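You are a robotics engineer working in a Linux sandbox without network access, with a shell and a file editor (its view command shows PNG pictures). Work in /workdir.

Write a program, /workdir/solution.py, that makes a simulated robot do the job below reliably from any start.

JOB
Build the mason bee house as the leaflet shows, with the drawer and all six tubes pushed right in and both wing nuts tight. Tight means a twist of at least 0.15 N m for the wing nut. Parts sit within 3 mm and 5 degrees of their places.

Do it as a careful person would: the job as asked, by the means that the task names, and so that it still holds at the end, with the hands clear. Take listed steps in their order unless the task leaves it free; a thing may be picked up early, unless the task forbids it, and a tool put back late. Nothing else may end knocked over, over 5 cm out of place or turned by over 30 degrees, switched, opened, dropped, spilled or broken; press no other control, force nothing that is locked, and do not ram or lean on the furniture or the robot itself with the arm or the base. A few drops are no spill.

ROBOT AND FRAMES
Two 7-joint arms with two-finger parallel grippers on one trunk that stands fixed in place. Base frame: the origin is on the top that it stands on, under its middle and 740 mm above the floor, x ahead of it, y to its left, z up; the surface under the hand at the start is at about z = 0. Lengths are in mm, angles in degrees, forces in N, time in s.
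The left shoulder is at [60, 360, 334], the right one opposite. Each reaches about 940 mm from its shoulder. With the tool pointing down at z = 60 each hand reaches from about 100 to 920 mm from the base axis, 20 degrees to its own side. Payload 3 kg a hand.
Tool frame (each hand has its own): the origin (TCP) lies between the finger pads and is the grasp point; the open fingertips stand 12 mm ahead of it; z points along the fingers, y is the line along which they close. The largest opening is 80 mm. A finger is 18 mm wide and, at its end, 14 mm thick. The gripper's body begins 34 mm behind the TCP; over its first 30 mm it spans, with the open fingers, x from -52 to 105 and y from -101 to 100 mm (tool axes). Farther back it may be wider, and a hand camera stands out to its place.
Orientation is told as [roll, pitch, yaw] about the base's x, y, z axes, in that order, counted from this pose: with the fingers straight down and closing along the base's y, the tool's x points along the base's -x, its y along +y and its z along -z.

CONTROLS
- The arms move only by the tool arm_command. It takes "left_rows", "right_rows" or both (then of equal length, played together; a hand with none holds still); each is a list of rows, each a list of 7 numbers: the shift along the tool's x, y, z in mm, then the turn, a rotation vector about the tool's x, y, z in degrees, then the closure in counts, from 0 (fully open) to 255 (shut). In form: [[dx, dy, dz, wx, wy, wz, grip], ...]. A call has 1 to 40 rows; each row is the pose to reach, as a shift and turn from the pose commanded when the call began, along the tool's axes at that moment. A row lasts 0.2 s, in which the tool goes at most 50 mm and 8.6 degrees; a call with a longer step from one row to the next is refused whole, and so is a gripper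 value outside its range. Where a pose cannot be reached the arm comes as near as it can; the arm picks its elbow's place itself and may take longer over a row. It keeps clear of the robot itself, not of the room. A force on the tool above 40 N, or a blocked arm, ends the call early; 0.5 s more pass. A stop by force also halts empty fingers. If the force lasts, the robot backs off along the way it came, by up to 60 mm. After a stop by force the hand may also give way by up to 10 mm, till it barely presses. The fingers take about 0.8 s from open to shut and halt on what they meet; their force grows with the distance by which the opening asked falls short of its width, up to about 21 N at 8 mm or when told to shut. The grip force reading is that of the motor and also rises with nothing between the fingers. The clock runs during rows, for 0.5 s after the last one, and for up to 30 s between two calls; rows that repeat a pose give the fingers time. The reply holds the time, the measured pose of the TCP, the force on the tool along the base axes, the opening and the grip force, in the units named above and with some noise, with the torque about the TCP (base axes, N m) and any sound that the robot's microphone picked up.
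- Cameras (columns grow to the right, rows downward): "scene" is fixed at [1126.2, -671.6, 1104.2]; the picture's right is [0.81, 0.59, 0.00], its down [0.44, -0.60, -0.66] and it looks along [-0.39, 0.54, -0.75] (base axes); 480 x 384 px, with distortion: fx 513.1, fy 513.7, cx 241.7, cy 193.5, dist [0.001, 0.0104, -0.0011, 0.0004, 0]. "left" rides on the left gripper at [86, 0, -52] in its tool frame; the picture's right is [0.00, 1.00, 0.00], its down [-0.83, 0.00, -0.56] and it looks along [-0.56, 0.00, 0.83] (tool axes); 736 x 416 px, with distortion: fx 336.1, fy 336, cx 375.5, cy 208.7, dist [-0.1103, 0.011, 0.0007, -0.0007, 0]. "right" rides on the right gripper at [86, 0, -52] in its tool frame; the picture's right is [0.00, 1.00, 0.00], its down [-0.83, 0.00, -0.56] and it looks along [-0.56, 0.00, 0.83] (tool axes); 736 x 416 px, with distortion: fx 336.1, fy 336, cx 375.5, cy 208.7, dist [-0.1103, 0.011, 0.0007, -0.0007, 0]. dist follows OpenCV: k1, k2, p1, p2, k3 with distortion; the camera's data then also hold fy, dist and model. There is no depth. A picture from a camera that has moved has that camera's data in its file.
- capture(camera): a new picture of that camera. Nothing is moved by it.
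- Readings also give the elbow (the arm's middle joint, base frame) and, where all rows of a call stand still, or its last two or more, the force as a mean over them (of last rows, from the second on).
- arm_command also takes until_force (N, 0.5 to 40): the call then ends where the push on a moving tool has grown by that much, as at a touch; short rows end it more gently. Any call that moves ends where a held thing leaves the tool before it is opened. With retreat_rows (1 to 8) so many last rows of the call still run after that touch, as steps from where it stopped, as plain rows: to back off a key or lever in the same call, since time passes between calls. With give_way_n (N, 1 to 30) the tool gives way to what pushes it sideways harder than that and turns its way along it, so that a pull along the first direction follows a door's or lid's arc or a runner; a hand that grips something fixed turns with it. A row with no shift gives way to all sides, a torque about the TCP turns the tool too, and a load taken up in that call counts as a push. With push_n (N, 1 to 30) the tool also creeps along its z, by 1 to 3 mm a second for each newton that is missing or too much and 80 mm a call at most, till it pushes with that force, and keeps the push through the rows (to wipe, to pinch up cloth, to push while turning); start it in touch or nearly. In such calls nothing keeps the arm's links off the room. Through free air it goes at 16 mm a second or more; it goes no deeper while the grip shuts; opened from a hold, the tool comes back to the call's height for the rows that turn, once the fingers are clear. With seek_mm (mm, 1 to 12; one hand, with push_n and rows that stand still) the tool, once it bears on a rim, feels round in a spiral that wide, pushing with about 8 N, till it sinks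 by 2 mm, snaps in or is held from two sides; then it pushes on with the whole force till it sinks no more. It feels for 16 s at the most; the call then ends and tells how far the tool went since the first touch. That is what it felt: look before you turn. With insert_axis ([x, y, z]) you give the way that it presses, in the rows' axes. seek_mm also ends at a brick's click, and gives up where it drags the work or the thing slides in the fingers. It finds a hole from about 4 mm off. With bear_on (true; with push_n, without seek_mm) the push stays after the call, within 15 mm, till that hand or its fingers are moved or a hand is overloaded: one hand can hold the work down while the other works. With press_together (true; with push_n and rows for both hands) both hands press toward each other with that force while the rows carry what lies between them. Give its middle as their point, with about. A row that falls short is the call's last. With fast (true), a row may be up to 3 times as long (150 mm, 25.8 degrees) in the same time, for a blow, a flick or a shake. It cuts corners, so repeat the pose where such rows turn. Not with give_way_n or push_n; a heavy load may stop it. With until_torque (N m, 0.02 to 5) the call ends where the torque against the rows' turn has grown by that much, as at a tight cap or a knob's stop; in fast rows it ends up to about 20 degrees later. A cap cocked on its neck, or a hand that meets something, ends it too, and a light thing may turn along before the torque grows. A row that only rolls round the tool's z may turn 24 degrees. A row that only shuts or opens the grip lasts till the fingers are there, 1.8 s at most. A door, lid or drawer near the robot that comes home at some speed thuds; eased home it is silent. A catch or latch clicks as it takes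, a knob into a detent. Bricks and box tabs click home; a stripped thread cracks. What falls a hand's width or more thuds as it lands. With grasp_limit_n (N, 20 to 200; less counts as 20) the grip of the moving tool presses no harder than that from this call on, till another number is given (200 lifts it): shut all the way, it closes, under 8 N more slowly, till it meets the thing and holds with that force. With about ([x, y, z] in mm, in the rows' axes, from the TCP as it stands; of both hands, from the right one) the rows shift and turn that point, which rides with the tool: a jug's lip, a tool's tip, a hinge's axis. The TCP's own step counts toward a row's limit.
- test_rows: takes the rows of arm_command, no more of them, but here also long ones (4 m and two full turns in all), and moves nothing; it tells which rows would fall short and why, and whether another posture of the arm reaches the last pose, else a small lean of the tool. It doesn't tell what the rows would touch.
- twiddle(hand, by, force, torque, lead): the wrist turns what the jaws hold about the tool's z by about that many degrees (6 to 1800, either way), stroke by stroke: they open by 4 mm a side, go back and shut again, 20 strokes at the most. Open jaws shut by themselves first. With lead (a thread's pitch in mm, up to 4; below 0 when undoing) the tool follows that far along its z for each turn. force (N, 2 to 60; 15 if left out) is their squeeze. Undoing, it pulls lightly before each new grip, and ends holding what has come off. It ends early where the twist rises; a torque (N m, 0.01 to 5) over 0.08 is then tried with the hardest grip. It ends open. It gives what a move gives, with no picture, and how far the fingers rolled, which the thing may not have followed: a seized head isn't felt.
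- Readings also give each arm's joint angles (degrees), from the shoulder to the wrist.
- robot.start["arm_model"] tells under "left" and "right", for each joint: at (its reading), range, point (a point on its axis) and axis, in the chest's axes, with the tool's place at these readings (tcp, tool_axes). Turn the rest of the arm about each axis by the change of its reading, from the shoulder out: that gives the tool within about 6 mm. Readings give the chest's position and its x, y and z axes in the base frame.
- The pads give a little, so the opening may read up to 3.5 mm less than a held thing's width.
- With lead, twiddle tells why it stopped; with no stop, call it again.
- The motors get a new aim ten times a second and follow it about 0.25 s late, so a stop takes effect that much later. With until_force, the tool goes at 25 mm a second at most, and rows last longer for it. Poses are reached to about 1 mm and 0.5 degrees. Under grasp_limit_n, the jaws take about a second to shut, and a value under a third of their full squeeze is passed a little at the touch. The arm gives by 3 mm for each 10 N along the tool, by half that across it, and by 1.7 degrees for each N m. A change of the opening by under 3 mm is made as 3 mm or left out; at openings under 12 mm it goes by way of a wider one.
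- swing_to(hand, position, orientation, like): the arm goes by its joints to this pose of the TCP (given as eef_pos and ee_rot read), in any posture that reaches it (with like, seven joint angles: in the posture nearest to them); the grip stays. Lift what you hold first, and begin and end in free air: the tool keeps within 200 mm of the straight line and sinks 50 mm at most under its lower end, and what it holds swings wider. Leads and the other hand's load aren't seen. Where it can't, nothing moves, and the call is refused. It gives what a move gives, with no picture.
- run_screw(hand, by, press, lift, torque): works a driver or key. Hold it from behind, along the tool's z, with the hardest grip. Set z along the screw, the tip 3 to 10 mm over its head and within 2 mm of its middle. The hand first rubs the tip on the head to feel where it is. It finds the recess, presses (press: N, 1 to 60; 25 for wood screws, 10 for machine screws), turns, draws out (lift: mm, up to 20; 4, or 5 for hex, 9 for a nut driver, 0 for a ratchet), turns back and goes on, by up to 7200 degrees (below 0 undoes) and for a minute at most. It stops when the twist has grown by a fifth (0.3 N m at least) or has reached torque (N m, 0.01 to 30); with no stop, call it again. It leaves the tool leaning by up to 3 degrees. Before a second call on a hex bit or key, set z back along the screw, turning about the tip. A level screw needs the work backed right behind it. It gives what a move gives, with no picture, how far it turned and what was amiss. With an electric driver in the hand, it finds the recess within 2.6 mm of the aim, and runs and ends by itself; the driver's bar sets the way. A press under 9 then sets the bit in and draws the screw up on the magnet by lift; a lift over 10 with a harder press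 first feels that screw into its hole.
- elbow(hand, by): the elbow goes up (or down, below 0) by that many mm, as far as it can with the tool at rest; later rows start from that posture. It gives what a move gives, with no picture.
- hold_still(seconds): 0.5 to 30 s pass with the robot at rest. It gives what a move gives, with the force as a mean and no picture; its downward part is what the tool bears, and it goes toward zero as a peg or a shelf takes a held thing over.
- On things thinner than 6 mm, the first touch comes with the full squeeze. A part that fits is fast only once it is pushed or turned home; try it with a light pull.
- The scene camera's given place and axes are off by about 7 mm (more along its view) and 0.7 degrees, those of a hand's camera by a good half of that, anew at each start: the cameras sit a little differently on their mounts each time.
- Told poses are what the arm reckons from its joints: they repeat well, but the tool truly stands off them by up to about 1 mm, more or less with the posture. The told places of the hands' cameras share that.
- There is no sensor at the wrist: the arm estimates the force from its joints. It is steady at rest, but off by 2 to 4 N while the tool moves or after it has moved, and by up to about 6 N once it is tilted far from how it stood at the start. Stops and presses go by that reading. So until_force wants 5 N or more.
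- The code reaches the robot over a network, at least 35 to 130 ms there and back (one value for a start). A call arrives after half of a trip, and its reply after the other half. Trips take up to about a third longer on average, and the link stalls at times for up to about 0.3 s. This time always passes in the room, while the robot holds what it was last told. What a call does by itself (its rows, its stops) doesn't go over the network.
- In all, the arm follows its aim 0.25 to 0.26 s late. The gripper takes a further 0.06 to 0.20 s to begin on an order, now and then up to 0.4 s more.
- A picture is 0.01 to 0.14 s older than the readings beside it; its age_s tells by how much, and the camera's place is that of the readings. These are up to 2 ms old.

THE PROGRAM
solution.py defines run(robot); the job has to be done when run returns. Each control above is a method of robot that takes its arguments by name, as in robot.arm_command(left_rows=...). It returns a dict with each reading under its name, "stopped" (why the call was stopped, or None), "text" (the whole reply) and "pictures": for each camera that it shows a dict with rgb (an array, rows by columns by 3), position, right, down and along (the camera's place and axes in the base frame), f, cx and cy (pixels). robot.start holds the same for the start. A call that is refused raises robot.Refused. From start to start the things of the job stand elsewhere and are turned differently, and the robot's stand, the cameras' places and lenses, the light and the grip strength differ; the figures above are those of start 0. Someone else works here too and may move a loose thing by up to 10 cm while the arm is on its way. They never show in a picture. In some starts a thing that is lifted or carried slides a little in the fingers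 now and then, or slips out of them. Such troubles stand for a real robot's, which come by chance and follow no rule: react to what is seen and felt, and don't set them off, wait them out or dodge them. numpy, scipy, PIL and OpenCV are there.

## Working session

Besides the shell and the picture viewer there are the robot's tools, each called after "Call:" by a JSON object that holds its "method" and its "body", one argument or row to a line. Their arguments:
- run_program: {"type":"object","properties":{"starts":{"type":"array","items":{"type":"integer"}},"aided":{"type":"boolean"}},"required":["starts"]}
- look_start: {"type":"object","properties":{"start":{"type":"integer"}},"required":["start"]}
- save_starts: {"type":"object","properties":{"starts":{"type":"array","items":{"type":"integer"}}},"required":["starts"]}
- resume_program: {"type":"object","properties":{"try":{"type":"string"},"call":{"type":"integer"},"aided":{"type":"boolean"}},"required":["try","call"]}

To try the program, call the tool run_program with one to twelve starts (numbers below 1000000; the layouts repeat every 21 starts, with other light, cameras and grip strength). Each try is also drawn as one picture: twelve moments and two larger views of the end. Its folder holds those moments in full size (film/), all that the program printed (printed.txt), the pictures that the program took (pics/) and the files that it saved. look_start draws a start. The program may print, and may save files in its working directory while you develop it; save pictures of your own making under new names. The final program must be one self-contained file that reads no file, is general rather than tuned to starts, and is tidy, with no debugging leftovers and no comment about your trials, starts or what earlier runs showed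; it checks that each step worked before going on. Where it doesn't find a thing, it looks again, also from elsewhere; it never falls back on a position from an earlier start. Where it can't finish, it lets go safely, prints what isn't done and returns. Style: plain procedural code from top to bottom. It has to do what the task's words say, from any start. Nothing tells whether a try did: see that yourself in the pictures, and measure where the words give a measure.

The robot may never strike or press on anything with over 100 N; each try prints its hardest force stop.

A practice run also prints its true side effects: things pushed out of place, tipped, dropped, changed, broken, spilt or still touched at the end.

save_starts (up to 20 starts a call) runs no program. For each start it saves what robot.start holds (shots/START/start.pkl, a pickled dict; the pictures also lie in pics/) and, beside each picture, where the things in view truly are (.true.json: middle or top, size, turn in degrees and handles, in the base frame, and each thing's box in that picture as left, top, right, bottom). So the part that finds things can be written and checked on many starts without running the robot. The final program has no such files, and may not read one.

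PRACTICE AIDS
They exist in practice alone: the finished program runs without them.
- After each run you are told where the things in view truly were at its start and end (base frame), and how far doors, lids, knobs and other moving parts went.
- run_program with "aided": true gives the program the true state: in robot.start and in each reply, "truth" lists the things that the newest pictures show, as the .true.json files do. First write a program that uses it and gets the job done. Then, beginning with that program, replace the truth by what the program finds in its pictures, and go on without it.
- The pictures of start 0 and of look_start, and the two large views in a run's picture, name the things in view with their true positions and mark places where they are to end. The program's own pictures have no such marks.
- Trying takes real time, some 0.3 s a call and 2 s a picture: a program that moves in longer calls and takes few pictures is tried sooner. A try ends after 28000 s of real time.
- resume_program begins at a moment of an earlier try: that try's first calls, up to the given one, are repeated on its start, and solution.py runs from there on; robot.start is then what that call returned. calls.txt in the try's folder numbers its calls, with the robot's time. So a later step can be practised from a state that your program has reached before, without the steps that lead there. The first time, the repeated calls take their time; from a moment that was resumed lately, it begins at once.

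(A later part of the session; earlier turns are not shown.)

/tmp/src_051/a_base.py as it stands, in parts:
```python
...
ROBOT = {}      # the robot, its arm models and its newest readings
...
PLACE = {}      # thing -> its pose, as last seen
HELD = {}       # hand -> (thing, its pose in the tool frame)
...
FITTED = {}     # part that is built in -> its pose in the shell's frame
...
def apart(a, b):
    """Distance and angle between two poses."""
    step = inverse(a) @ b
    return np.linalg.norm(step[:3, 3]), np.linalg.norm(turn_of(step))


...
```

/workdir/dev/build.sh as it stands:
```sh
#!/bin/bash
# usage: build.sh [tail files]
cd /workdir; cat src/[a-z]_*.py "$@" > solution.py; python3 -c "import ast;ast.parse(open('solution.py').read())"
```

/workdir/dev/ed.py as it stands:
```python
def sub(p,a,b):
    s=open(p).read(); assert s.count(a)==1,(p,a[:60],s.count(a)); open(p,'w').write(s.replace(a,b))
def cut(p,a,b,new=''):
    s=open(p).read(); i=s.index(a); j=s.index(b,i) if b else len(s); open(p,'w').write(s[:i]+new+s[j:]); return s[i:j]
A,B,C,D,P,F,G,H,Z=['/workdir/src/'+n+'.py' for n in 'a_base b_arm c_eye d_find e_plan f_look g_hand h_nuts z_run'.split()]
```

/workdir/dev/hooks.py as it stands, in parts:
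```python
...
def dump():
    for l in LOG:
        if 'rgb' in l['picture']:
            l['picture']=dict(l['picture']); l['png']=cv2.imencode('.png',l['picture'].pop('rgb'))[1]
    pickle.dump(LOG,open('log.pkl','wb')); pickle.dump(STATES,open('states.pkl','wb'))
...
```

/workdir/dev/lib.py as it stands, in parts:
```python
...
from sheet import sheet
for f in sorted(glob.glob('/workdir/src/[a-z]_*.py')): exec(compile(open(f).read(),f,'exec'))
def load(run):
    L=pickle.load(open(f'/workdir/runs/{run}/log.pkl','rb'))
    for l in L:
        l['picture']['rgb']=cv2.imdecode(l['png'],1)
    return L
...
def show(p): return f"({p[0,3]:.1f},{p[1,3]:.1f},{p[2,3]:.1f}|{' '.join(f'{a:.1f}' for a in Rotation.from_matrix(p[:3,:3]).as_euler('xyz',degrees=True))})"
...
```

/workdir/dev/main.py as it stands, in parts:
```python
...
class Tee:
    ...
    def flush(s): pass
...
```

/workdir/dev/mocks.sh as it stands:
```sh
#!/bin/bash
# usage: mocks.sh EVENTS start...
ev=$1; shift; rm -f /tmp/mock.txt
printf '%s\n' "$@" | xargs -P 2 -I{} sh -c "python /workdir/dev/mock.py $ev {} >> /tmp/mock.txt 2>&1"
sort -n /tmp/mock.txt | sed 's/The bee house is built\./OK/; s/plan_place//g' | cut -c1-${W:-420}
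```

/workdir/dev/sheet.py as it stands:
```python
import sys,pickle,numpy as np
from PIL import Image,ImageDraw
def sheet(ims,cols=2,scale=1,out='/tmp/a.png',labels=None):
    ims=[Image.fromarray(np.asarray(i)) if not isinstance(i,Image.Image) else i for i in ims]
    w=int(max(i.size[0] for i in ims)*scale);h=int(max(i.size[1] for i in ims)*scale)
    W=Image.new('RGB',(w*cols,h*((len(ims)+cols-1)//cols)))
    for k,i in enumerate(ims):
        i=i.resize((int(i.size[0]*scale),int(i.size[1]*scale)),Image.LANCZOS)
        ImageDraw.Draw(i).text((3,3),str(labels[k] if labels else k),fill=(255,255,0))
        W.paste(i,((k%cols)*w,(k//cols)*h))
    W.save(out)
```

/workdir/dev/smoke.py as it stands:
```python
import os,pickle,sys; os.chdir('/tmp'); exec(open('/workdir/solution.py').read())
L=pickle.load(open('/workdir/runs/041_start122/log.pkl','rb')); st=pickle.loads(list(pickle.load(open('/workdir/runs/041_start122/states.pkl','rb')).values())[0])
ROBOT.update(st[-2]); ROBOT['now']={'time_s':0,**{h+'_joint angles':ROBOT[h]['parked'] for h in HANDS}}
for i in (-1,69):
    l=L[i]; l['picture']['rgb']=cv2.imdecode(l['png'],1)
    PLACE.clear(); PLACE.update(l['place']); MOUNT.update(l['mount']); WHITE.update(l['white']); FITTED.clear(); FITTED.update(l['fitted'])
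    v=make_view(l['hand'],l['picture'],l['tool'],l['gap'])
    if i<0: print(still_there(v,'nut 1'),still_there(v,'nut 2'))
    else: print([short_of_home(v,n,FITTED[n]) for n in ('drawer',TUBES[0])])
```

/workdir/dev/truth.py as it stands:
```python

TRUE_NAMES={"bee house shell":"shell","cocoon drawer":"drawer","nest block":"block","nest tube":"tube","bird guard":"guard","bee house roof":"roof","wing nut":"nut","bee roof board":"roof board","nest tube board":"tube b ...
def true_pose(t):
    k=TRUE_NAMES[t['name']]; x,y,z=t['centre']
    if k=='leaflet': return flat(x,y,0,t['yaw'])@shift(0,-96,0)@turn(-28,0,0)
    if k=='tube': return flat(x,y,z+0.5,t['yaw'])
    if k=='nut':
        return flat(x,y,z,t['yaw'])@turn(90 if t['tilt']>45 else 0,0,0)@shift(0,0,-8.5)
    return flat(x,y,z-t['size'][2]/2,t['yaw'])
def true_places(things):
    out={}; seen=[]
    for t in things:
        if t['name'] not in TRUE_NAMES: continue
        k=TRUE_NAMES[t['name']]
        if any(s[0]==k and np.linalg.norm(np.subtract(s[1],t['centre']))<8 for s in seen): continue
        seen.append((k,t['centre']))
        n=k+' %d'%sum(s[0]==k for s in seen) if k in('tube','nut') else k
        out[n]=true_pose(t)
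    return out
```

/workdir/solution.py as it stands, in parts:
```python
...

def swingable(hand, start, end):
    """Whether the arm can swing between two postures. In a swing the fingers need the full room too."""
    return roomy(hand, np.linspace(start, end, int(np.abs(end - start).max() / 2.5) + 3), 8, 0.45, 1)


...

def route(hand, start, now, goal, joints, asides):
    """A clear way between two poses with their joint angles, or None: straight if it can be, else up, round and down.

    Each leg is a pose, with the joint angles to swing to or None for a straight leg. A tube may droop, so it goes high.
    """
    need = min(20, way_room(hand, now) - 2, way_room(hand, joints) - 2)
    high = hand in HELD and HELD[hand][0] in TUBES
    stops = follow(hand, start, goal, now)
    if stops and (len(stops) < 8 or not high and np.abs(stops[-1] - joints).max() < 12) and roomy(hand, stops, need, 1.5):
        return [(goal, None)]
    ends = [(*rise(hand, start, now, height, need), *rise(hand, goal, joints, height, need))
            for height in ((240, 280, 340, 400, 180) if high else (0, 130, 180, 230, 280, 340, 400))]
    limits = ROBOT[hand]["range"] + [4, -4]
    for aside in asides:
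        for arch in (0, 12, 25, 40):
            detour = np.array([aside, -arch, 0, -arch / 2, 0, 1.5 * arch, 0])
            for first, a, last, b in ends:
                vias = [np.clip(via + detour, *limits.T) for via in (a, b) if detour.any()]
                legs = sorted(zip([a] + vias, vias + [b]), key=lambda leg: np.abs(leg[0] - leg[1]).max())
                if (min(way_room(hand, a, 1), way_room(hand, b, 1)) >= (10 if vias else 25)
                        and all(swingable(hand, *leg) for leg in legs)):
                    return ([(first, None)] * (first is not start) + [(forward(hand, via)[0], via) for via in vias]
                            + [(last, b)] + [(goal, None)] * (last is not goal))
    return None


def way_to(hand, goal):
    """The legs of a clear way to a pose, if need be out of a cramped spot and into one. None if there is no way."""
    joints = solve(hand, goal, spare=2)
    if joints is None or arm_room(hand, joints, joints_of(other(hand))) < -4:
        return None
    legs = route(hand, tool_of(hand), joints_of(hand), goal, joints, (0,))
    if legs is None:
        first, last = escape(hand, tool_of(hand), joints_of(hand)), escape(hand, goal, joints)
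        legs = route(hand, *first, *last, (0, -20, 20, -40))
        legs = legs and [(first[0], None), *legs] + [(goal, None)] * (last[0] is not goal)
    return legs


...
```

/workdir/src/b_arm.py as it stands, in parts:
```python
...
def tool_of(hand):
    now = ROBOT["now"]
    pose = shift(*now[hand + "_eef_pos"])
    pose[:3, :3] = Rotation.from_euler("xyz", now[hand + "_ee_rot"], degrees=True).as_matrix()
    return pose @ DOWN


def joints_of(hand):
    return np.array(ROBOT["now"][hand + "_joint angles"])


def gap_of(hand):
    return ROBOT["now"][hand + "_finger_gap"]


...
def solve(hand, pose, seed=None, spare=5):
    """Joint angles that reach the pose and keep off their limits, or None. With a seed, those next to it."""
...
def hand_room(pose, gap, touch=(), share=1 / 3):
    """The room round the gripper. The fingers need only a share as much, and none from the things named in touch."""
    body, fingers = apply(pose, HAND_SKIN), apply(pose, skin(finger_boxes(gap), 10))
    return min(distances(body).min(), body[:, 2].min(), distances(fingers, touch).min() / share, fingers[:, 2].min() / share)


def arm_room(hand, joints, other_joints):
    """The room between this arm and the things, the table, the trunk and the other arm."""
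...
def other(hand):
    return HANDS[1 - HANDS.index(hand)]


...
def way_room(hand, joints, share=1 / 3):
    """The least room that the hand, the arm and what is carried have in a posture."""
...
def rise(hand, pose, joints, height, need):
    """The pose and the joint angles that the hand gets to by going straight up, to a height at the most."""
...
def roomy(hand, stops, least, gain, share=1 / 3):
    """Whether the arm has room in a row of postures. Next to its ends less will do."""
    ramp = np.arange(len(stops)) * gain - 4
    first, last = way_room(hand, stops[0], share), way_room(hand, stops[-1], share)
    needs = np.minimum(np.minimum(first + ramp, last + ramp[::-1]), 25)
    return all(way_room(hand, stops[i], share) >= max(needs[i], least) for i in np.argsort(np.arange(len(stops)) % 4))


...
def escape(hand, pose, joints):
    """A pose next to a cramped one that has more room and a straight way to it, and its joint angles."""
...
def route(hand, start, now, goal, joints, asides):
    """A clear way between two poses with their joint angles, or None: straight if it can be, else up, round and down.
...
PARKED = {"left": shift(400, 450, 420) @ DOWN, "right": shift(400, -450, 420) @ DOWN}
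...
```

```bash
cd /workdir && W=230 timeout 570 dev/mocks.sh - 12 14 15 16 17 18 19 20
```

```text
12/12 OK c776 160s end(497,62,-2) | (nut 1)None; (nut 1)(646,-22,178)57s; (nut 1)None; (nut 1)(646,-22,148); (nut 1)None; (nut 1)(646,-22,148); (shell)(479,60,105); (shell)(496,43,-0); (nut 1)(646,-22,118); (nut 2)(442,-107,-63); 
14/14 OK c714 64s end(497,62,13) | (shell)(484,59,105); (shell)(501,42,15)9s; (nut 1)(464,-107,-43); !arm right release
15/15 OK c704 67s end(448,-32,62) | (shell)(462,-57,90); (shell)(462,-40,60)10s; (nut 2)(408,-241,103); short left release
16/16 OK c705 59s end(492,-36,13) | (nut 1)None; (nut 1)(510,-190,55); (shell)(497,-57,15); (nut 1)(510,-190,25)
17/17 OK c688 59s end(536,63,-0) | (shell)(519,59,-105); (shell)(536,42,-0); (nut 1)(498,-107,38)
18/18 OK c752 186s end(475,-96,-31) | (block)(181,-205,-45); (shell)(469,-126,-30); (tube 6)None; (shell)(468,-106,-33); (nut 1)(289,-181,158); travel(left) failed in take; travel(right) failed in take; take(right,nut 1) failed; m
19/19 OK c675 64s end(479,-36,13) | (shell)(485,-41,75); (shell)(485,-58,15); (nut 2)(447,-224,27); travel(right) failed in steady
20/20 OK c764 92s end(530,-38,2) | (nut 2)None9s; (nut 2)(408,-207,86); (nut 2)(425,-207,56); (shell)(530,-58,-0); (nut 1)(527,-241,134); (nut 2)(425,-207,26); (nut 1)(527,-258,134); travel(right) failed in steady
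```

```bash
cd /workdir && grep "^18/" /tmp/mock.txt | cut -c200-900; grep "^12/" /tmp/mock.txt | cut -c300-900; sed -i "s#glob.glob('/workdir/src/\[a-z\]_\*.py')#glob.glob(__import__('os').environ.get('SRC','/workdir/src')+'/[a-z]_*.py')#" dev/lib.py; ls /tmp/src_051 | head -3; SRC=/tmp/src_051 W=330 timeout 400 dev/mocks.sh - 12 18 19 20
```

```text
(289,-181,158); travel(left) failed in take; travel(right) failed in take; take(right,nut 1) failed; move(nut 1,right) failed; travel(left) failed in views_round; travel(right) failed in views_round; travel(left) failed in views_round; travel(right) failed in views_round; travel(left) failed in views_round; travel(right) failed in views_round; travel(left) failed in views_round; travel(right) failed in views_round; travel(left) failed in views_round; travel(right) failed in views_round; travel(left) failed in views_round; travel(right) failed in views_round; travel(left) failed in views_round; travel(right) failed in views_round; travel(left) failed in views_round; travel(right) failed in vie
t 1)(646,-22,118); plan_place(nut 2)(442,-107,-63); plan_place(nut 2)(442,-107,-33); travel(right) failed in steady
a_base.py
b_arm.py
c_eye.py
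12/12 OK c772 152s end(497,62,-2) | (nut 1)None; (nut 1)(646,-22,178)58s; (nut 1)None; (nut 1)(646,-22,-152); (nut 1)None; (nut 1)(646,-22,-152); (shell)(479,60,105); (shell)(496,43,-0); (nut 1)(646,-22,118); (nut 2)(442,-107,-63); (nut 2)(442,-107,-33); travel(right) failed in steady
18/18 OK c735 103s end(475,-96,-31) | (block)(181,-205,-45); (shell)(469,-126,-30); (tube 6)None; (shell)(468,-106,-33); (nut 1)(289,-181,158); short left release; travel(left) failed in steady; travel(left) failed in front_view
19/19 OK c664 61s end(479,-36,13) | (shell)(485,-41,75); (shell)(485,-58,15); (nut 2)(447,-224,27); travel(right) failed in steady
20/20 OK c753 83s end(530,-38,2) | (nut 2)None10s; (nut 2)(408,-207,86); (nut 2)(425,-207,56); (shell)(530,-58,-0); (nut 1)(527,-241,134); (nut 2)(425,-207,26); (nut 1)(527,-258,134); travel(right) failed in steady
```

```bash
cd /workdir && sed -n 30,200p dev/mock.py | grep -n "failed" | cut -c1-250; cat > /tmp/m18.py <<'E'
import sys; sys.argv=['x','-','18']
src=open('/workdir/dev/mock.py').read()
i=src.index("for ",src.rindex("\nfor ")) 
exec(src[:i])
_w=way_to
def way_to(hand,goal):
    r=_w(hand,goal)
    if r is None and solve(hand,goal,spare=2) is not None and apart(goal,PARKED[hand])[0]<1:
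        pickle.dump((hand,goal,PLACE,FITTED,HELD,{k:v for k,v in ROBOT.items() if k!='robot'}),open('/tmp/stuck.pkl','wb')); print('stuck',hand,show(tool_of(hand)),np.round(joints_of(hand)),list(FITTED)); sys.stdout.flush(); os._exit(0)
    return r
exec(src[i:])
E
timeout 300 python /tmp/m18.py; cat > /tmp/s18.py <<'E'
exec(open('/workdir/dev/lib.py').read())
hand,goal,*ds=pickle.load(open('/tmp/stuck.pkl','rb'))
for a,b in zip((PLACE,FITTED,HELD,ROBOT),ds): a.update(b)
q=joints_of(hand); p=tool_of(hand); print(show(PLACE['shell']),show(PLACE['leaflet']),way_room(hand,q),way_room(hand,q,1),show(tool_of(other(hand))))
for h in (130,180,230,400):
    f,a=rise(hand,p,q,h,min(20,way_room(hand,q)-2)); print(h,show(f),np.round(a),way_room(hand,a),way_room(hand,a,1),hand_room(f,gap_of(hand),(),1))
e=escape(hand,p,q); print('escape',show(e[0]),way_room(hand,e[1]),way_room(hand,e[1],1))
E
python /tmp/s18.py
```

```text
123:            note(f"{txt} failed"+(f" in {old['doing']}" if name=='travel' else ''))
161:    print(f"{start}/{start%1000%21} {buf.getvalue().strip()[:24]} c{S['calls']} {time.process_time()-t:.0f}s end{xy(TRUE['shell'])} | "+'; '.join(n for n in NOTES[:45] if not re.search('failed in (stand|set)|^set_on|^arrange|refused',n)),flush=Tr
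(474.8,-96.0,0.0|0.0 0.0 -30.8) (306.3,207.8,0.0|-28.0 0.0 51.0) 33.559638776864716 33.559638776864716 (400.0,-450.0,420.0|-180.0 -0.0 180.0)
130 (390.8,-236.8,193.2|-180.0 -45.0 59.2) [ 71.  54.  -0.  59. -33.  99. -46.] 33.559638776864716 33.559638776864716 93.36223683740228
180 (390.8,-236.8,193.2|-180.0 -45.0 59.2) [ 71.  54.  -0.  59. -33.  99. -46.] 33.559638776864716 33.559638776864716 93.36223683740228
230 (390.8,-236.8,230.0|-180.0 -45.0 59.2) [ 72.  52.  -1.  57. -33. 102. -48.] 21.14709147404585 21.14709147404585 117.94654346587703
400 (390.8,-236.8,218.2|-180.0 -45.0 59.2) [ 71.  52.  -0.  58. -33. 101. -47.] 23.91277944229921 23.91277944229921 110.03129168554968
escape (390.8,-236.8,193.2|-180.0 -45.0 59.2) 33.559638776864716 33.559638776864716
```

```bash
cd /workdir && cat >> /tmp/s18.py <<'E'
res=[]
def swingable(hand,s,e):
    st=np.linspace(s,e,int(np.abs(e-s).max()/2.5)+3); r=[way_room(hand,x,1) for x in st]; i=int(np.argmin(r))
    old=roomy(hand,np.linspace(s,e,int(np.abs(e-s).max()/4)+3),8,0.7)
    if old and len(st)>20: res.append((round(min(r),1),i,len(st),round(r[0],1),round(r[-1],1),round(way_room(hand,st[i]),1),round(arm_room(hand,st[i],joints_of(other(hand)))+15,1),np.round(s).tolist(),roomy(hand,st,8,0.45,1)))
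    return len(st)<=20 and old
route(hand,p,q,goal,solve(hand,goal,spare=2),(0,-20,20,-40))
for r in sorted(res,reverse=True)[:8]: print(r)
E
python /tmp/s18.py | tail -8
```

```text
(np.float64(57.0), 0, 39, np.float64(57.0), np.float64(57.0), np.float64(57.0), np.float64(57.0), [31.0, 54.0, -0.0, 59.0, -33.0, 99.0, -46.0], True)
(np.float64(57.0), 0, 39, np.float64(57.0), np.float64(57.0), np.float64(57.0), np.float64(57.0), [31.0, 54.0, -0.0, 59.0, -33.0, 99.0, -46.0], True)
(np.float64(57.0), 0, 39, np.float64(57.0), np.float64(57.0), np.float64(57.0), np.float64(57.0), [31.0, 54.0, -0.0, 59.0, -33.0, 99.0, -46.0], True)
(np.float64(57.0), 0, 26, np.float64(57.0), np.float64(57.0), np.float64(57.0), np.float64(57.0), [4.0, -78.0, 1.0, 121.0, 1.0, 137.0, -15.0], True)
(np.float64(57.0), 0, 26, np.float64(57.0), np.float64(57.0), np.float64(57.0), np.float64(57.0), [4.0, -78.0, 1.0, 121.0, 1.0, 137.0, -15.0], True)
(np.float64(57.0), 0, 26, np.float64(57.0), np.float64(57.0), np.float64(57.0), np.float64(57.0), [4.0, -78.0, 1.0, 121.0, 1.0, 137.0, -15.0], True)
(np.float64(57.0), 0, 26, np.float64(57.0), np.float64(57.0), np.float64(57.0), np.float64(57.0), [4.0, -78.0, 1.0, 121.0, 1.0, 137.0, -15.0], True)
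(np.float64(57.0), 0, 26, np.float64(57.0), np.float64(57.0), np.float64(57.0), np.float64(57.0), [-16.0, -78.0, 1.0, 121.0, 1.0, 137.0, -15.0], True)
```

```bash
cd /workdir && sed -i 's/if old and len(st)>20:/if old and s[0]>70:/; s/    return len(st)<=20 and old/    return not s[0]>70 and old/; s/np.round(s).tolist(),roomy/np.round(e).tolist(),roomy/' /tmp/s18.py && python /tmp/s18.py | tail -8 | sed 's/np.float64//g'
```

```text
400 (390.8,-236.8,218.2|-180.0 -45.0 59.2) [ 71.  52.  -0.  58. -33. 101. -47.] 23.91277944229921 23.91277944229921 110.03129168554968
escape (390.8,-236.8,193.2|-180.0 -45.0 59.2) 33.559638776864716 33.559638776864716
((23.3), 7, 11, (33.6), (34.7), (50.5), (57.0), [51.0, 54.0, -0.0, 59.0, -33.0, 99.0, -46.0], False)
((23.3), 7, 11, (33.6), (34.7), (50.5), (57.0), [51.0, 54.0, -0.0, 59.0, -33.0, 99.0, -46.0], False)
((23.3), 7, 11, (33.6), (34.7), (50.5), (57.0), [51.0, 54.0, -0.0, 59.0, -33.0, 99.0, -46.0], False)
((23.3), 6, 19, (33.6), (57.0), (50.8), (57.0), [31.0, 54.0, -0.0, 59.0, -33.0, 99.0, -46.0], False)
((23.3), 6, 19, (33.6), (57.0), (50.8), (57.0), [31.0, 54.0, -0.0, 59.0, -33.0, 99.0, -46.0], False)
((23.3), 6, 19, (33.6), (57.0), (50.8), (57.0), [31.0, 54.0, -0.0, 59.0, -33.0, 99.0, -46.0], False)
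```

```bash
cd /workdir && cat > /tmp/e6.py <<'E'
exec(open('/workdir/dev/ed.py').read())
sub(B,'''def swingable(hand, start, end):
    """Whether the arm can swing between two postures. In a swing the fingers need the full room too."""
    return roomy(hand, np.linspace(start, end, int(np.abs(end - start).max() / 2.5) + 3), 8, 0.45, 1)
''','''def swingable(hand, start, end, share):
    """Whether the arm can swing between two postures, with the fingers needing a share of the usual room."""
    return roomy(hand, np.linspace(start, end, int(np.abs(end - start).max() / 2.5) + 3), 8, 0.45, share)
''')
sub(B,'def route(hand, start, now, goal, joints, asides):','def route(hand, start, now, goal, joints, asides, share):')
sub(B,'''min(way_room(hand, a, 1), way_room(hand, b, 1))''','''min(way_room(hand, a, share), way_room(hand, b, share))''')
sub(B,'swingable(hand, *leg) for','swingable(hand, *leg, share) for')
sub(B,'goal, joints, (0,))','goal, joints, (0,), 1)')
sub(B,'(0, -20, 20, -40))','(0, -20, 20, -40), 0.6)')
E
python /tmp/e6.py; awk 'length>124 {print FILENAME":"FNR": "length}' src/*.py; dev/build.sh dev/hooks.py dev/main.py; python dev/smoke.py 2>&1 | tail -1; W=330 timeout 400 dev/mocks.sh - 18 1; dev/build.sh; cp -r src /tmp/src_053; python -c "import ast;ast.parse(open('/workdir/solution.py').read())"; tail -3 solution.py; ls dev/resume.txt
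```

```text
src/b_arm.py:121: 125
[np.float64(0.07897818562042147), np.float64(-0.7499999999999716)]
1/1 OK c733 101s end(569,62,-13) | (nut 1)None; (nut 1)(493,-107,80); (shell)(564,43,-15); (nut 1)(493,-107,20); (nut 2)(408,-107,111); travel(right) failed in steady
18/18 OK c742 113s end(475,-96,-31) | (block)(181,-205,-45); (shell)(469,-126,-30); (tube 6)None; (shell)(468,-106,-33); (nut 1)(289,-181,158); short left release; travel(left) failed in steady; travel(left) failed in front_view
        park(hand)
    missing = [name for name in PARTS if name not in FITTED]
    print("Not done: " + ", ".join(missing) if missing else "The bee house is built.")
ls: cannot access 'dev/resume.txt': No such file or directory
```

Call:
{"method": "run_program", "body": {
  "starts": [222,223,224,225,226,227,228,229,230,231,237,241]
}}

```text
start 222: the program ran to its end; ended at 1761 s after 1119 calls; force stops 0; side effects: none; picture: runs/053_start222/film.png
truly, at the start (base frame, mm): bee house shell middle [474.0, 60.0, 78.0], turned 90.0 degrees; cocoon drawer middle [622.0, 214.0, 21.0], turned -86.0 degrees; nest block middle [430.0, -203.0, 50.0], turned 90.0 degrees; nest tube middle [633.0, -255.0, 22.0], turned 90.0 degrees; nest tube middle [633.0, -223.0, 22.0], turned 90.0 degrees; nest tube middle [633.0, -191.0, 22.0], turned 90.0 degrees; nest tube middle [633.0, -159.0, 22.0], turned 90.0 degrees; nest tube middle [633.0, -127.0, 22.0], turned 90.0 degrees; nest tube middle [633.0, -95.0, 22.0], turned 90.0 degrees; bird guard middle [554.0, 407.0, 52.0], turned 179.0 degrees; bee house roof middle [442.0, 284.0, 22.0], turned 89.0 degrees; wing nut middle [527.0, -55.0, 7.0], turned 118.0 degrees; bee roof board middle [503.0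, 308.0, 13.0], turned 89.0 degrees; nest tube board middle [545.0, -175.0, 11.0], turned 90.0 degrees; bee house leaflet middle [172.0, -23.0, 133.0], turned 88.0 degrees
truly, at the end (base frame, mm): bee house shell middle [480.0, 45.0, 78.0], turned 14.0 degrees; cocoon drawer middle [493.0, -6.0, 25.0], turned 14.0 degrees; nest block middle [475.0, 65.0, 90.0], turned 14.0 degrees; nest tube middle [445.0, 42.0, 65.0], turned 14.0 degrees; nest tube middle [478.0, 51.0, 65.0], turned 14.0 degrees; nest tube middle [511.0, 59.0, 65.0], turned 14.0 degrees; bird guard middle [497.0, -24.0, 92.0], turned -166.0 degrees; bee house roof middle [481.0, 39.0, 150.0], turned 14.0 degrees; wing nut middle [547.0, 56.0, 155.0], turned -82.0 degrees; wing nut middle [416.0, 22.0, 155.0], turned -165.0 degrees
truly, parts that move: kitchen scale tare button slides from 0 (shut) to 2 (open) mm: -0 at the start, -0 to -0 on the way, -0 at the end
The bee house is built.

start 223: the program ran to its end; ended at 1695 s after 1129 calls; force stops 0; side effects: none; picture: runs/053_start223/film.png
truly, at the start (base frame, mm): bee house shell middle [519.0, 51.0, 78.0], turned 84.0 degrees; cocoon drawer middle [652.0, 257.0, 21.0], turned 61.0 degrees; nest block middle [433.0, -263.0, 50.0], turned -11.0 degrees; nest tube middle [633.0, -255.0, 22.0], turned 90.0 degrees; nest tube middle [633.0, -223.0, 22.0], turned 90.0 degrees; nest tube middle [633.0, -191.0, 22.0], turned 90.0 degrees; nest tube middle [633.0, -159.0, 22.0], turned 90.0 degrees; nest tube middle [633.0, -127.0, 22.0], turned 90.0 degrees; nest tube middle [633.0, -95.0, 22.0], turned 90.0 degrees; bird guard middle [565.0, 408.0, 52.0], turned -180.0 degrees; bee house roof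 middle [455.0, 283.0, 22.0], turned 90.0 degrees; wing nut middle [530.0, -72.0, 15.0], turned 91.0 degrees; wing nut middle [426.0, -91.0, 15.0], turned 160.0 degrees; bee roof board middle [516.0, 308.0, 13.0], turned 90.0 degrees; nest tube board middle [545.0, -175.0, 11.0], turned 90.0 degrees
truly, at the end (base frame, mm): bee house shell middle [531.0, 47.0, 78.0], turned 0.0 degrees; cocoon drawer middle [532.0, -6.0, 25.0], turned 1.0 degrees; nest block middle [531.0, 68.0, 90.0], turned 0.0 degrees; nest tube middle [497.0, 53.0, 65.0], turned 1.0 degrees; nest tube middle [531.0, 53.0, 65.0], turned 0.0 degrees; nest tube middle [566.0, 54.0, 65.0], turned 1.0 degrees; nest tube middle [497.0, 53.0, 95.0], turned 0.0 degrees; nest tube middle [531.0, 54.0, 95.0], turned 0.0 degrees; bird guard middle [532.0, -24.0, 92.0], turned -180.0 degrees; bee house roof middle [533.0, 43.0, 150.0], turned 0.0 degrees; wing nut middle [599.0, 42.0, 155.0], turned -48.0 degrees; wing nut middle [463.0, 41.0, 155.0], turned -49.0 degrees; kitchen scale middle [280.0, 800.0, 169.0], turned -90.0 degrees
The bee house is built.

start 224: the program ran to its end; ended at 1809 s after 1155 calls; force stops 1, the hardest at 40 N; side effects: none; picture: runs/053_start224/film.png
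truly, at the start (base frame, mm): bee house shell middle [492.0, 62.0, 78.0], turned -154.0 degrees; cocoon drawer middle [649.0, 275.0, 21.0], turned 90.0 degrees; nest block middle [412.0, -190.0, 50.0], turned 7.0 degrees; nest tube middle [633.0, -255.0, 22.0], turned 90.0 degrees; nest tube middle [633.0, -223.0, 22.0], turned 90.0 degrees; nest tube middle [633.0, -191.0, 22.0], turned 90.0 degrees; nest tube middle [633.0, -159.0, 22.0], turned 90.0 degrees; nest tube middle [633.0, -127.0, 22.0], turned 90.0 degrees; nest tube middle [633.0, -95.0, 22.0], turned 90.0 degrees; bird guard middle [595.0, 410.0, 52.0], turned -180.0 degrees; bee house roof middle [484.0, 285.0, 22.0], turned 90.0 degrees; wing nut middle [516.0, -78.0, 15.0], turned -73.0 degrees; wing nut middle [330.0, -79.0, 7.0], turned -107.0 degrees; nest tube board middle [545.0, -175.0, 11.0], turned 90.0 degrees; bee roof board middle [545.0, 310.0, 13.0], turned 90.0 degrees; bee house leaflet middle [187.0, -13.0, 133.0], turned 92.0 degrees
truly, at the end (base frame, mm): bee house shell middle [566.0, 60.0, 78.0], turned 2.0 degrees; cocoon drawer middle [568.0, 7.0, 25.0], turned 2.0 degrees; nest block middle [566.0, 81.0, 90.0], turned 2.0 degrees; nest tube middle [531.0, 65.0, 65.0], turned 2.0 degrees; nest tube middle [566.0, 66.0, 65.0], turned 2.0 degrees; nest tube middle [600.0, 68.0, 65.0], turned 2.0 degrees; nest tube middle [533.0, 65.0, 95.0], turned 2.0 degrees; bird guard middle [568.0, -12.0, 92.0], turned -178.0 degrees; bee house roof middle [567.0, 56.0, 150.0], turned 2.0 degrees; wing nut middle [634.0, 57.0, 155.0], turned 134.0 degrees; wing nut middle [498.0, 53.0, 155.0], turned 135.0 degrees; kitchen scale middle [280.0, 800.0, 169.0], turned -90.0 degrees
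The bee house is built.

start 225: the program ran to its end; ended at 1618 s after 1082 calls; force stops 0; side effects: none; picture: runs/053_start225/film.png
truly, at the start (base frame, mm): bee house shell middle [467.0, -57.0, 78.0], turned 7.0 degrees; cocoon drawer middle [645.0, 129.0, 21.0], turned -168.0 degrees; nest block middle [429.0, -313.0, 50.0], turned 144.0 degrees; nest tube middle [633.0, -355.0, 22.0], turned 90.0 degrees; nest tube middle [633.0, -323.0, 22.0], turned 90.0 degrees; nest tube middle [633.0, -291.0, 22.0], turned 90.0 degrees; nest tube middle [633.0, -259.0, 22.0], turned 90.0 degrees; nest tube middle [633.0, -227.0, 22.0], turned 90.0 degrees; nest tube middle [633.0, -195.0, 22.0], turned 90.0 degrees; bird guard middle [580.0, 314.0, 52.0], turned 178.0 degrees; bee house roof middle [464.0, 194.0, 22.0], turned 88.0 degrees; wing nut middle [525.0, -192.0, 15.0], turned 10.0 degrees; wing nut middle [350.0, -187.0, 7.0], turned 163.0 degrees; bee roof board middle [526.0, 216.0, 13.0], turned 88.0 degrees; nest tube board middle [545.0, -275.0, 11.0], turned 90.0 degrees
truly, at the end (base frame, mm): bee house shell middle [579.0, -55.0, 78.0], turned 14.0 degrees; cocoon drawer middle [592.0, -105.0, 25.0], turned 14.0 degrees; bird guard middle [598.0, -123.0, 92.0], turned 14.0 degrees; bee house roof middle [582.0, -59.0, 150.0], turned 14.0 degrees; wing nut middle [515.0, -77.0, 155.0], turned -19.0 degrees; wing nut middle [647.0, -43.0, 155.0], turned -35.0 degrees; kitchen scale middle [280.0, 700.0, 169.0], turned -90.0 degrees
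The bee house is built.

start 226: the program ran to its end; ended at 1751 s after 1093 calls; force stops 0; side effects: none; picture: runs/053_start226/film.png
truly, at the start (base frame, mm): bee house shell middle [514.0, -22.0, 78.0], turned 84.0 degrees; cocoon drawer middle [650.0, 168.0, 21.0], turned 103.0 degrees; nest block middle [379.0, -349.0, 49.0], turned 10.0 degrees; nest tube middle [633.0, -355.0, 22.0], turned 90.0 degrees; nest tube middle [633.0, -323.0, 22.0], turned 90.0 degrees; nest tube middle [633.0, -291.0, 22.0], turned 90.0 degrees; nest tube middle [633.0, -259.0, 22.0], turned 90.0 degrees; nest tube middle [633.0, -227.0, 22.0], turned 90.0 degrees; nest tube middle [633.0, -195.0, 22.0], turned 90.0 degrees; bird guard middle [586.0, 310.0, 52.0], turned 176.0 degrees; bee house roof middle [466.0, 193.0, 22.0], turned 86.0 degrees; wing nut middle [550.0, -144.0, 7.0], turned 55.0 degrees; wing nut middle [407.0, -201.0, 15.0], turned 28.0 degrees; nest tube board middle [545.0, -275.0, 11.0], turned 90.0 degrees; bee roof board middle [529.0, 214.0, 13.0], turned 86.0 degrees
truly, at the end (base frame, mm): bee house shell middle [488.0, -13.0, 78.0], turned 60.0 degrees; cocoon drawer middle [533.0, -40.0, 25.0], turned 60.0 degrees; bee house roof middle [493.0, -16.0, 150.0], turned 60.0 degrees; wing nut middle [527.0, 43.0, 155.0], turned 105.0 degrees; wing nut middle [459.0, -75.0, 155.0], turned -105.0 degrees
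truly, parts that move: kitchen scale tare button slides from 0 (shut) to 2 (open) mm: -0 at the start, -0 to -0 on the way, -0 at the end
The bee house is built.

start 227: the program ran to its end; ended at 1601 s after 1067 calls; force stops 0; side effects: none; picture: runs/053_start227/film.png
truly, at the start (base frame, mm): bee house shell middle [520.0, 59.0, 78.0], turned -158.0 degrees; cocoon drawer middle [673.0, 315.0, 21.0], turned -101.0 degrees; nest block middle [421.0, -231.0, 50.0], turned -41.0 degrees; nest tube middle [633.0, -255.0, 22.0], turned 90.0 degrees; nest tube middle [633.0, -223.0, 22.0], turned 90.0 degrees; nest tube middle [633.0, -191.0, 22.0], turned 90.0 degrees; nest tube middle [633.0, -159.0, 22.0], turned 90.0 degrees; nest tube middle [633.0, -127.0, 22.0], turned 90.0 degrees; nest tube middle [633.0, -95.0, 22.0], turned 90.0 degrees; bird guard middle [595.0, 410.0, 52.0], turned 180.0 degrees; bee house roof middle [484.0, 285.0, 22.0], turned 90.0 degrees; wing nut middle [501.0, -78.0, 15.0], turned 68.0 degrees; wing nut middle [430.0, -105.0, 16.0], turned 90.0 degrees; bee roof board middle [545.0, 310.0, 13.0], turned 90.0 degrees; nest tube board middle [545.0, -175.0, 11.0], turned 90.0 degrees
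truly, at the end (base frame, mm): bee house shell middle [579.0, 60.0, 78.0], turned 0.0 degrees; cocoon drawer middle [578.0, 7.0, 25.0], turned -1.0 degrees; nest block middle [579.0, 80.0, 90.0], turned 0.0 degrees; nest tube middle [545.0, 66.0, 65.0], turned -1.0 degrees; nest tube middle [579.0, 66.0, 65.0], turned -1.0 degrees; nest tube middle [613.0, 66.0, 65.0], turned -1.0 degrees; nest tube middle [545.0, 66.0, 95.0], turned -1.0 degrees; nest tube middle [579.0, 66.0, 95.0], turned 0.0 degrees; nest tube middle [613.0, 66.0, 95.0], turned -1.0 degrees; bird guard middle [579.0, -12.0, 92.0], turned 180.0 degrees; bee house roof middle [580.0, 55.0, 150.0], turned -1.0 degrees; wing nut middle [647.0, 54.0, 155.0], turned 148.0 degrees; wing nut middle [511.0, 55.0, 155.0], turned -29.0 degrees; kitchen scale middle [280.0, 800.0, 169.0], turned -90.0 degrees
The bee house is built.

start 228: the program ran to its end; ended at 1763 s after 1098 calls; force stops 0; side effects: none; picture: runs/053_start228/film.png
truly, at the start (base frame, mm): bee house shell middle [417.0, -22.0, 78.0], turned 43.0 degrees; cocoon drawer middle [679.0, 11.0, 21.0], turned 50.0 degrees; nest block middle [137.0, -201.0, 50.0], turned -25.0 degrees; nest tube middle [267.0, -345.0, 22.0], turned 45.0 degrees; nest tube middle [290.0, -322.0, 22.0], turned 45.0 degrees; nest tube middle [313.0, -300.0, 22.0], turned 45.0 degrees; nest tube middle [335.0, -277.0, 22.0], turned 45.0 degrees; nest tube middle [358.0, -254.0, 22.0], turned 45.0 degrees; nest tube middle [380.0, -232.0, 22.0], turned 45.0 degrees; bird guard middle [711.0, 152.0, 52.0], turned 135.0 degrees; bee house roof middle [540.0, 238.0, 22.0], turned 130.0 degrees; wing nut middle [322.0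, -153.0, 15.0], turned 173.0 degrees; bee roof board middle [605.0, 117.0, 13.0], turned 45.0 degrees; nest tube board middle [262.0, -226.0, 11.0], turned 45.0 degrees; bee house leaflet middle [232.0, 268.0, 133.0], turned 51.0 degrees
truly, at the end (base frame, mm): bee house shell middle [472.0, -110.0, 78.0], turned -17.0 degrees; cocoon drawer middle [455.0, -160.0, 25.0], turned -18.0 degrees; nest tube middle [441.0, -94.0, 65.0], turned -18.0 degrees; nest tube middle [474.0, -104.0, 65.0], turned -17.0 degrees; nest tube middle [507.0, -115.0, 65.0], turned -17.0 degrees; bird guard middle [450.0, -178.0, 92.0], turned -17.0 degrees; bee house roof middle [470.0, -114.0, 150.0], turned -17.0 degrees; wing nut middle [405.0, -95.0, 155.0], turned -57.0 degrees; wing nut middle [535.0, -136.0, 155.0], turned -64.0 degrees; bee house leaflet middle [232.0, 268.0, 133.0], turned 51.0 degrees
The bee house is built.

start 229: the program ran to its end; ended at 1839 s after 1221 calls; force stops 0; side effects: none; picture: runs/053_start229/film.png
truly, at the start (base frame, mm): bee house shell middle [477.0, -46.0, 78.0], turned 14.0 degrees; cocoon drawer middle [672.0, 111.0, 21.0], turned -116.0 degrees; nest block middle [403.0, -345.0, 50.0], turned -81.0 degrees; nest tube middle [633.0, -355.0, 22.0], turned 90.0 degrees; nest tube middle [633.0, -323.0, 22.0], turned 90.0 degrees; nest tube middle [633.0, -291.0, 22.0], turned 90.0 degrees; nest tube middle [633.0, -259.0, 22.0], turned 90.0 degrees; nest tube middle [633.0, -227.0, 22.0], turned 90.0 degrees; nest tube middle [633.0, -195.0, 22.0], turned 90.0 degrees; bird guard middle [595.0, 310.0, 52.0], turned 180.0 degrees; bee house roof middle [484.0, 185.0, 22.0], turned 90.0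 degrees; wing nut middle [500.0, -205.0, 16.0], turned 90.0 degrees; wing nut middle [464.0, -215.0, 15.0], turned 87.0 degrees; nest tube board middle [545.0, -275.0, 11.0], turned 90.0 degrees; bee roof board middle [545.0, 210.0, 13.0], turned 90.0 degrees; bee house leaflet middle [186.0, 12.0, 133.0], turned 88.0 degrees
truly, at the end (base frame, mm): bee house shell middle [487.0, -53.0, 78.0], turned 13.0 degrees; cocoon drawer middle [499.0, -105.0, 25.0], turned 13.0 degrees; nest tube middle [452.0, -55.0, 65.0], turned 13.0 degrees; nest tube middle [486.0, -48.0, 65.0], turned 13.0 degrees; nest tube middle [518.0, -40.0, 65.0], turned 13.0 degrees; bird guard middle [503.0, -122.0, 92.0], turned -167.0 degrees; bee house roof middle [489.0, -58.0, 150.0], turned 13.0 degrees; wing nut middle [554.0, -43.0, 155.0], turned 80.0 degrees; wing nut middle [422.0, -74.0, 155.0], turned -17.0 degrees; kitchen scale middle [280.0, 700.0, 169.0], turned -90.0 degrees
truly, parts that move: kitchen scale tare button slides from 0 (shut) to 2 (open) mm: -0 at the start, -0 to -0 on the way, -0 at the end
The bee house is built.

start 230: the program ran to its end; ended at 2166 s after 1314 calls; force stops 0; side effects: none; picture: runs/053_start230/film.png
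truly, at the start (base frame, mm): bee house shell middle [523.0, -35.0, 78.0], turned 94.0 degrees; cocoon drawer middle [653.0, 132.0, 21.0], turned 92.0 degrees; nest block middle [468.0, -349.0, 50.0], turned 41.0 degrees; nest tube middle [633.0, -355.0, 22.0], turned 90.0 degrees; nest tube middle [633.0, -323.0, 22.0], turned 90.0 degrees; nest tube middle [633.0, -291.0, 22.0], turned 90.0 degrees; nest tube middle [633.0, -259.0, 22.0], turned 90.0 degrees; nest tube middle [633.0, -227.0, 22.0], turned 90.0 degrees; nest tube middle [633.0, -195.0, 22.0], turned 90.0 degrees; bird guard middle [588.0, 310.0, 52.0], turned -180.0 degrees; bee house roof middle [477.0, 185.0, 22.0], turned 90.0 degrees; wing nut middle [512.0, -177.0, 15.0], turned 135.0 degrees; wing nut middle [374.0, -169.0, 7.0], turned 56.0 degrees; nest tube board middle [545.0, -275.0, 11.0], turned 90.0 degrees; bee roof board middle [538.0, 210.0, 13.0], turned 90.0 degrees
truly, at the end (base frame, mm): bee house shell middle [569.0, -23.0, 78.0], turned -3.0 degrees; cocoon drawer middle [566.0, -77.0, 25.0], turned -3.0 degrees; nest block middle [570.0, -3.0, 90.0], turned -3.0 degrees; nest tube middle [536.0, -16.0, 65.0], turned -3.0 degrees; nest tube middle [570.0, -18.0, 65.0], turned -3.0 degrees; nest tube middle [604.0, -19.0, 65.0], turned -3.0 degrees; bird guard middle [566.0, -95.0, 92.0], turned 177.0 degrees; bee house roof middle [570.0, -30.0, 150.0], turned -3.0 degrees; wing nut middle [637.0, -32.0, 155.0], turned 69.0 degrees; wing nut middle [501.0, -26.0, 155.0], turned 73.0 degrees; kitchen scale middle [280.0, 700.0, 169.0], turned -90.0 degrees
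The bee house is built.

start 231: the program ran to its end; ended at 1614 s after 1035 calls; force stops 0; side effects: none; picture: runs/053_start231/film.png
truly, at the start (base frame, mm): bee house shell middle [527.0, 12.0, 78.0], turned -100.0 degrees; cocoon drawer middle [654.0, 249.0, 21.0], turned 93.0 degrees; nest block middle [381.0, -287.0, 49.0], turned 114.0 degrees; nest tube middle [633.0, -305.0, 22.0], turned 90.0 degrees; nest tube middle [633.0, -273.0, 22.0], turned 90.0 degrees; nest tube middle [633.0, -241.0, 22.0], turned 90.0 degrees; nest tube middle [633.0, -209.0, 22.0], turned 90.0 degrees; nest tube middle [633.0, -177.0, 22.0], turned 90.0 degrees; nest tube middle [633.0, -145.0, 22.0], turned 90.0 degrees; bird guard middle [595.0, 362.0, 52.0], turned 178.0 degrees; bee house roof middle [479.0, 241.0, 22.0], turned 88.0 degrees; wing nut middle [532.0, -121.0, 15.0], turned 128.0 degrees; wing nut middle [368.0, -159.0, 7.0], turned 114.0 degrees; bee roof board middle [541.0, 264.0, 13.0], turned 88.0 degrees; nest tube board middle [545.0, -225.0, 11.0], turned 90.0 degrees; bee house leaflet middle [201.0, 73.0, 133.0], turned 94.0 degrees
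truly, at the end (base frame, mm): bee house shell middle [553.0, -6.0, 78.0], turned -4.0 degrees; cocoon drawer middle [550.0, -58.0, 25.0], turned -4.0 degrees; nest block middle [555.0, 14.0, 90.0], turned -4.0 degrees; nest tube middle [520.0, 3.0, 65.0], turned -4.0 degrees; nest tube middle [554.0, 0.0, 65.0], turned -4.0 degrees; nest tube middle [588.0, -2.0, 65.0], turned -4.0 degrees; bird guard middle [548.0, -77.0, 92.0], turned -4.0 degrees; bee house roof middle [553.0, -11.0, 150.0], turned -5.0 degrees; wing nut middle [621.0, -17.0, 155.0], turned -49.0 degrees; wing nut middle [485.0, -6.0, 155.0], turned 70.0 degrees; kitchen scale middle [280.0, 750.0, 169.0], turned -90.0 degrees
truly, parts that move: kitchen scale tare button slides from 0 (shut) to 2 (open) mm: -0 at the start, -0 to -0 on the way, -0 at the end
The bee house is built.

start 237: the program ran to its end; ended at 3245 s after 1745 calls; force stops 5, the hardest at 74 N; side effects: none; picture: runs/053_start237/film.png
truly, at the start (base frame, mm): bee house shell middle [499.0, -98.0, 78.0], turned 98.0 degrees; cocoon drawer middle [638.0, 121.0, 21.0], turned 83.0 degrees; nest block middle [410.0, -411.0, 50.0], turned 3.0 degrees; nest tube middle [633.0, -405.0, 22.0], turned 90.0 degrees; nest tube middle [633.0, -373.0, 22.0], turned 90.0 degrees; nest tube middle [633.0, -341.0, 22.0], turned 90.0 degrees; nest tube middle [633.0, -309.0, 22.0], turned 90.0 degrees; nest tube middle [633.0, -277.0, 22.0], turned 90.0 degrees; nest tube middle [633.0, -245.0, 22.0], turned 90.0 degrees; bird guard middle [602.0, 262.0, 52.0], turned 173.0 degrees; bee house roof middle [476.0, 152.0, 22.0], turned 83.0 degrees; wing nut middle [509.0, -224.0, 15.0],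 turned -27.0 degrees; wing nut middle [384.0, -248.0, 7.0], turned 137.0 degrees; nest tube board middle [545.0, -325.0, 11.0], turned 90.0 degrees; bee roof board middle [540.0, 169.0, 13.0], turned 83.0 degrees
truly, at the end (base frame, mm): bee house shell middle [532.0, 11.0, 78.0], turned -141.0 degrees; cocoon drawer middle [488.0, 67.0, 25.0], turned -141.0 degrees; bee house roof middle [528.0, 15.0, 150.0], turned -141.0 degrees; wing nut middle [475.0, -27.0, 155.0], turned 164.0 degrees; wing nut middle [582.0, 58.0, 156.0], turned -121.0 degrees; kitchen scale middle [280.0, 650.0, 169.0], turned -90.0 degrees
truly, parts that move: kitchen scale tare button slides from 0 (shut) to 2 (open) mm: -0 at the start, -0 to -0 on the way, -0 at the end; Boskoop tray of the fruit rack slides from 0 (shut) to 240 (open) mm: 0 at the start, 0 to 0 on the way, 0 at the end
Not done: nut 2

start 241: the program ran to its end; ended at 1877 s after 1184 calls; force stops 1, the hardest at 43 N; side effects: none; picture: runs/053_start241/film.png
truly, at the start (base frame, mm): bee house shell middle [478.0, -36.0, 78.0], turned 93.0 degrees; cocoon drawer middle [665.0, 136.0, 21.0], turned -109.0 degrees; nest block middle [399.0, -319.0, 50.0], turned -56.0 degrees; nest tube middle [633.0, -355.0, 22.0], turned 90.0 degrees; nest tube middle [633.0, -323.0, 22.0], turned 90.0 degrees; nest tube middle [633.0, -291.0, 22.0], turned 90.0 degrees; nest tube middle [633.0, -259.0, 22.0], turned 90.0 degrees; nest tube middle [633.0, -227.0, 22.0], turned 90.0 degrees; nest tube middle [633.0, -195.0, 22.0], turned 90.0 degrees; bird guard middle [595.0, 310.0, 52.0], turned 180.0 degrees; bee house roof middle [484.0, 185.0, 22.0], turned 90.0 degrees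; wing nut middle [550.0, -142.0, 7.0], turned 7.0 degrees; wing nut middle [406.0, -196.0, 15.0], turned -39.0 degrees; nest tube board middle [545.0, -275.0, 11.0], turned 90.0 degrees; bee roof board middle [545.0, 210.0, 13.0], turned 90.0 degrees
truly, at the end (base frame, mm): bee house shell middle [530.0, -14.0, 78.0], turned 14.0 degrees; cocoon drawer middle [543.0, -66.0, 25.0], turned 14.0 degrees; nest tube middle [527.0, -9.0, 65.0], turned 14.0 degrees; nest tube middle [560.0, 0.0, 65.0], turned 14.0 degrees; bird guard middle [547.0, -84.0, 92.0], turned -166.0 degrees; bee house roof middle [531.0, -19.0, 150.0], turned 14.0 degrees; wing nut middle [597.0, -2.0, 155.0], turned -92.0 degrees; wing nut middle [465.0, -36.0, 155.0], turned -53.0 degrees; kitchen scale middle [280.0, 700.0, 169.0], turned -90.0 degrees
truly, parts that move: kitchen scale tare button slides from 0 (shut) to 2 (open) mm: -0 at the start, -0 to -0 on the way, -0 at the end
The bee house is built.
```

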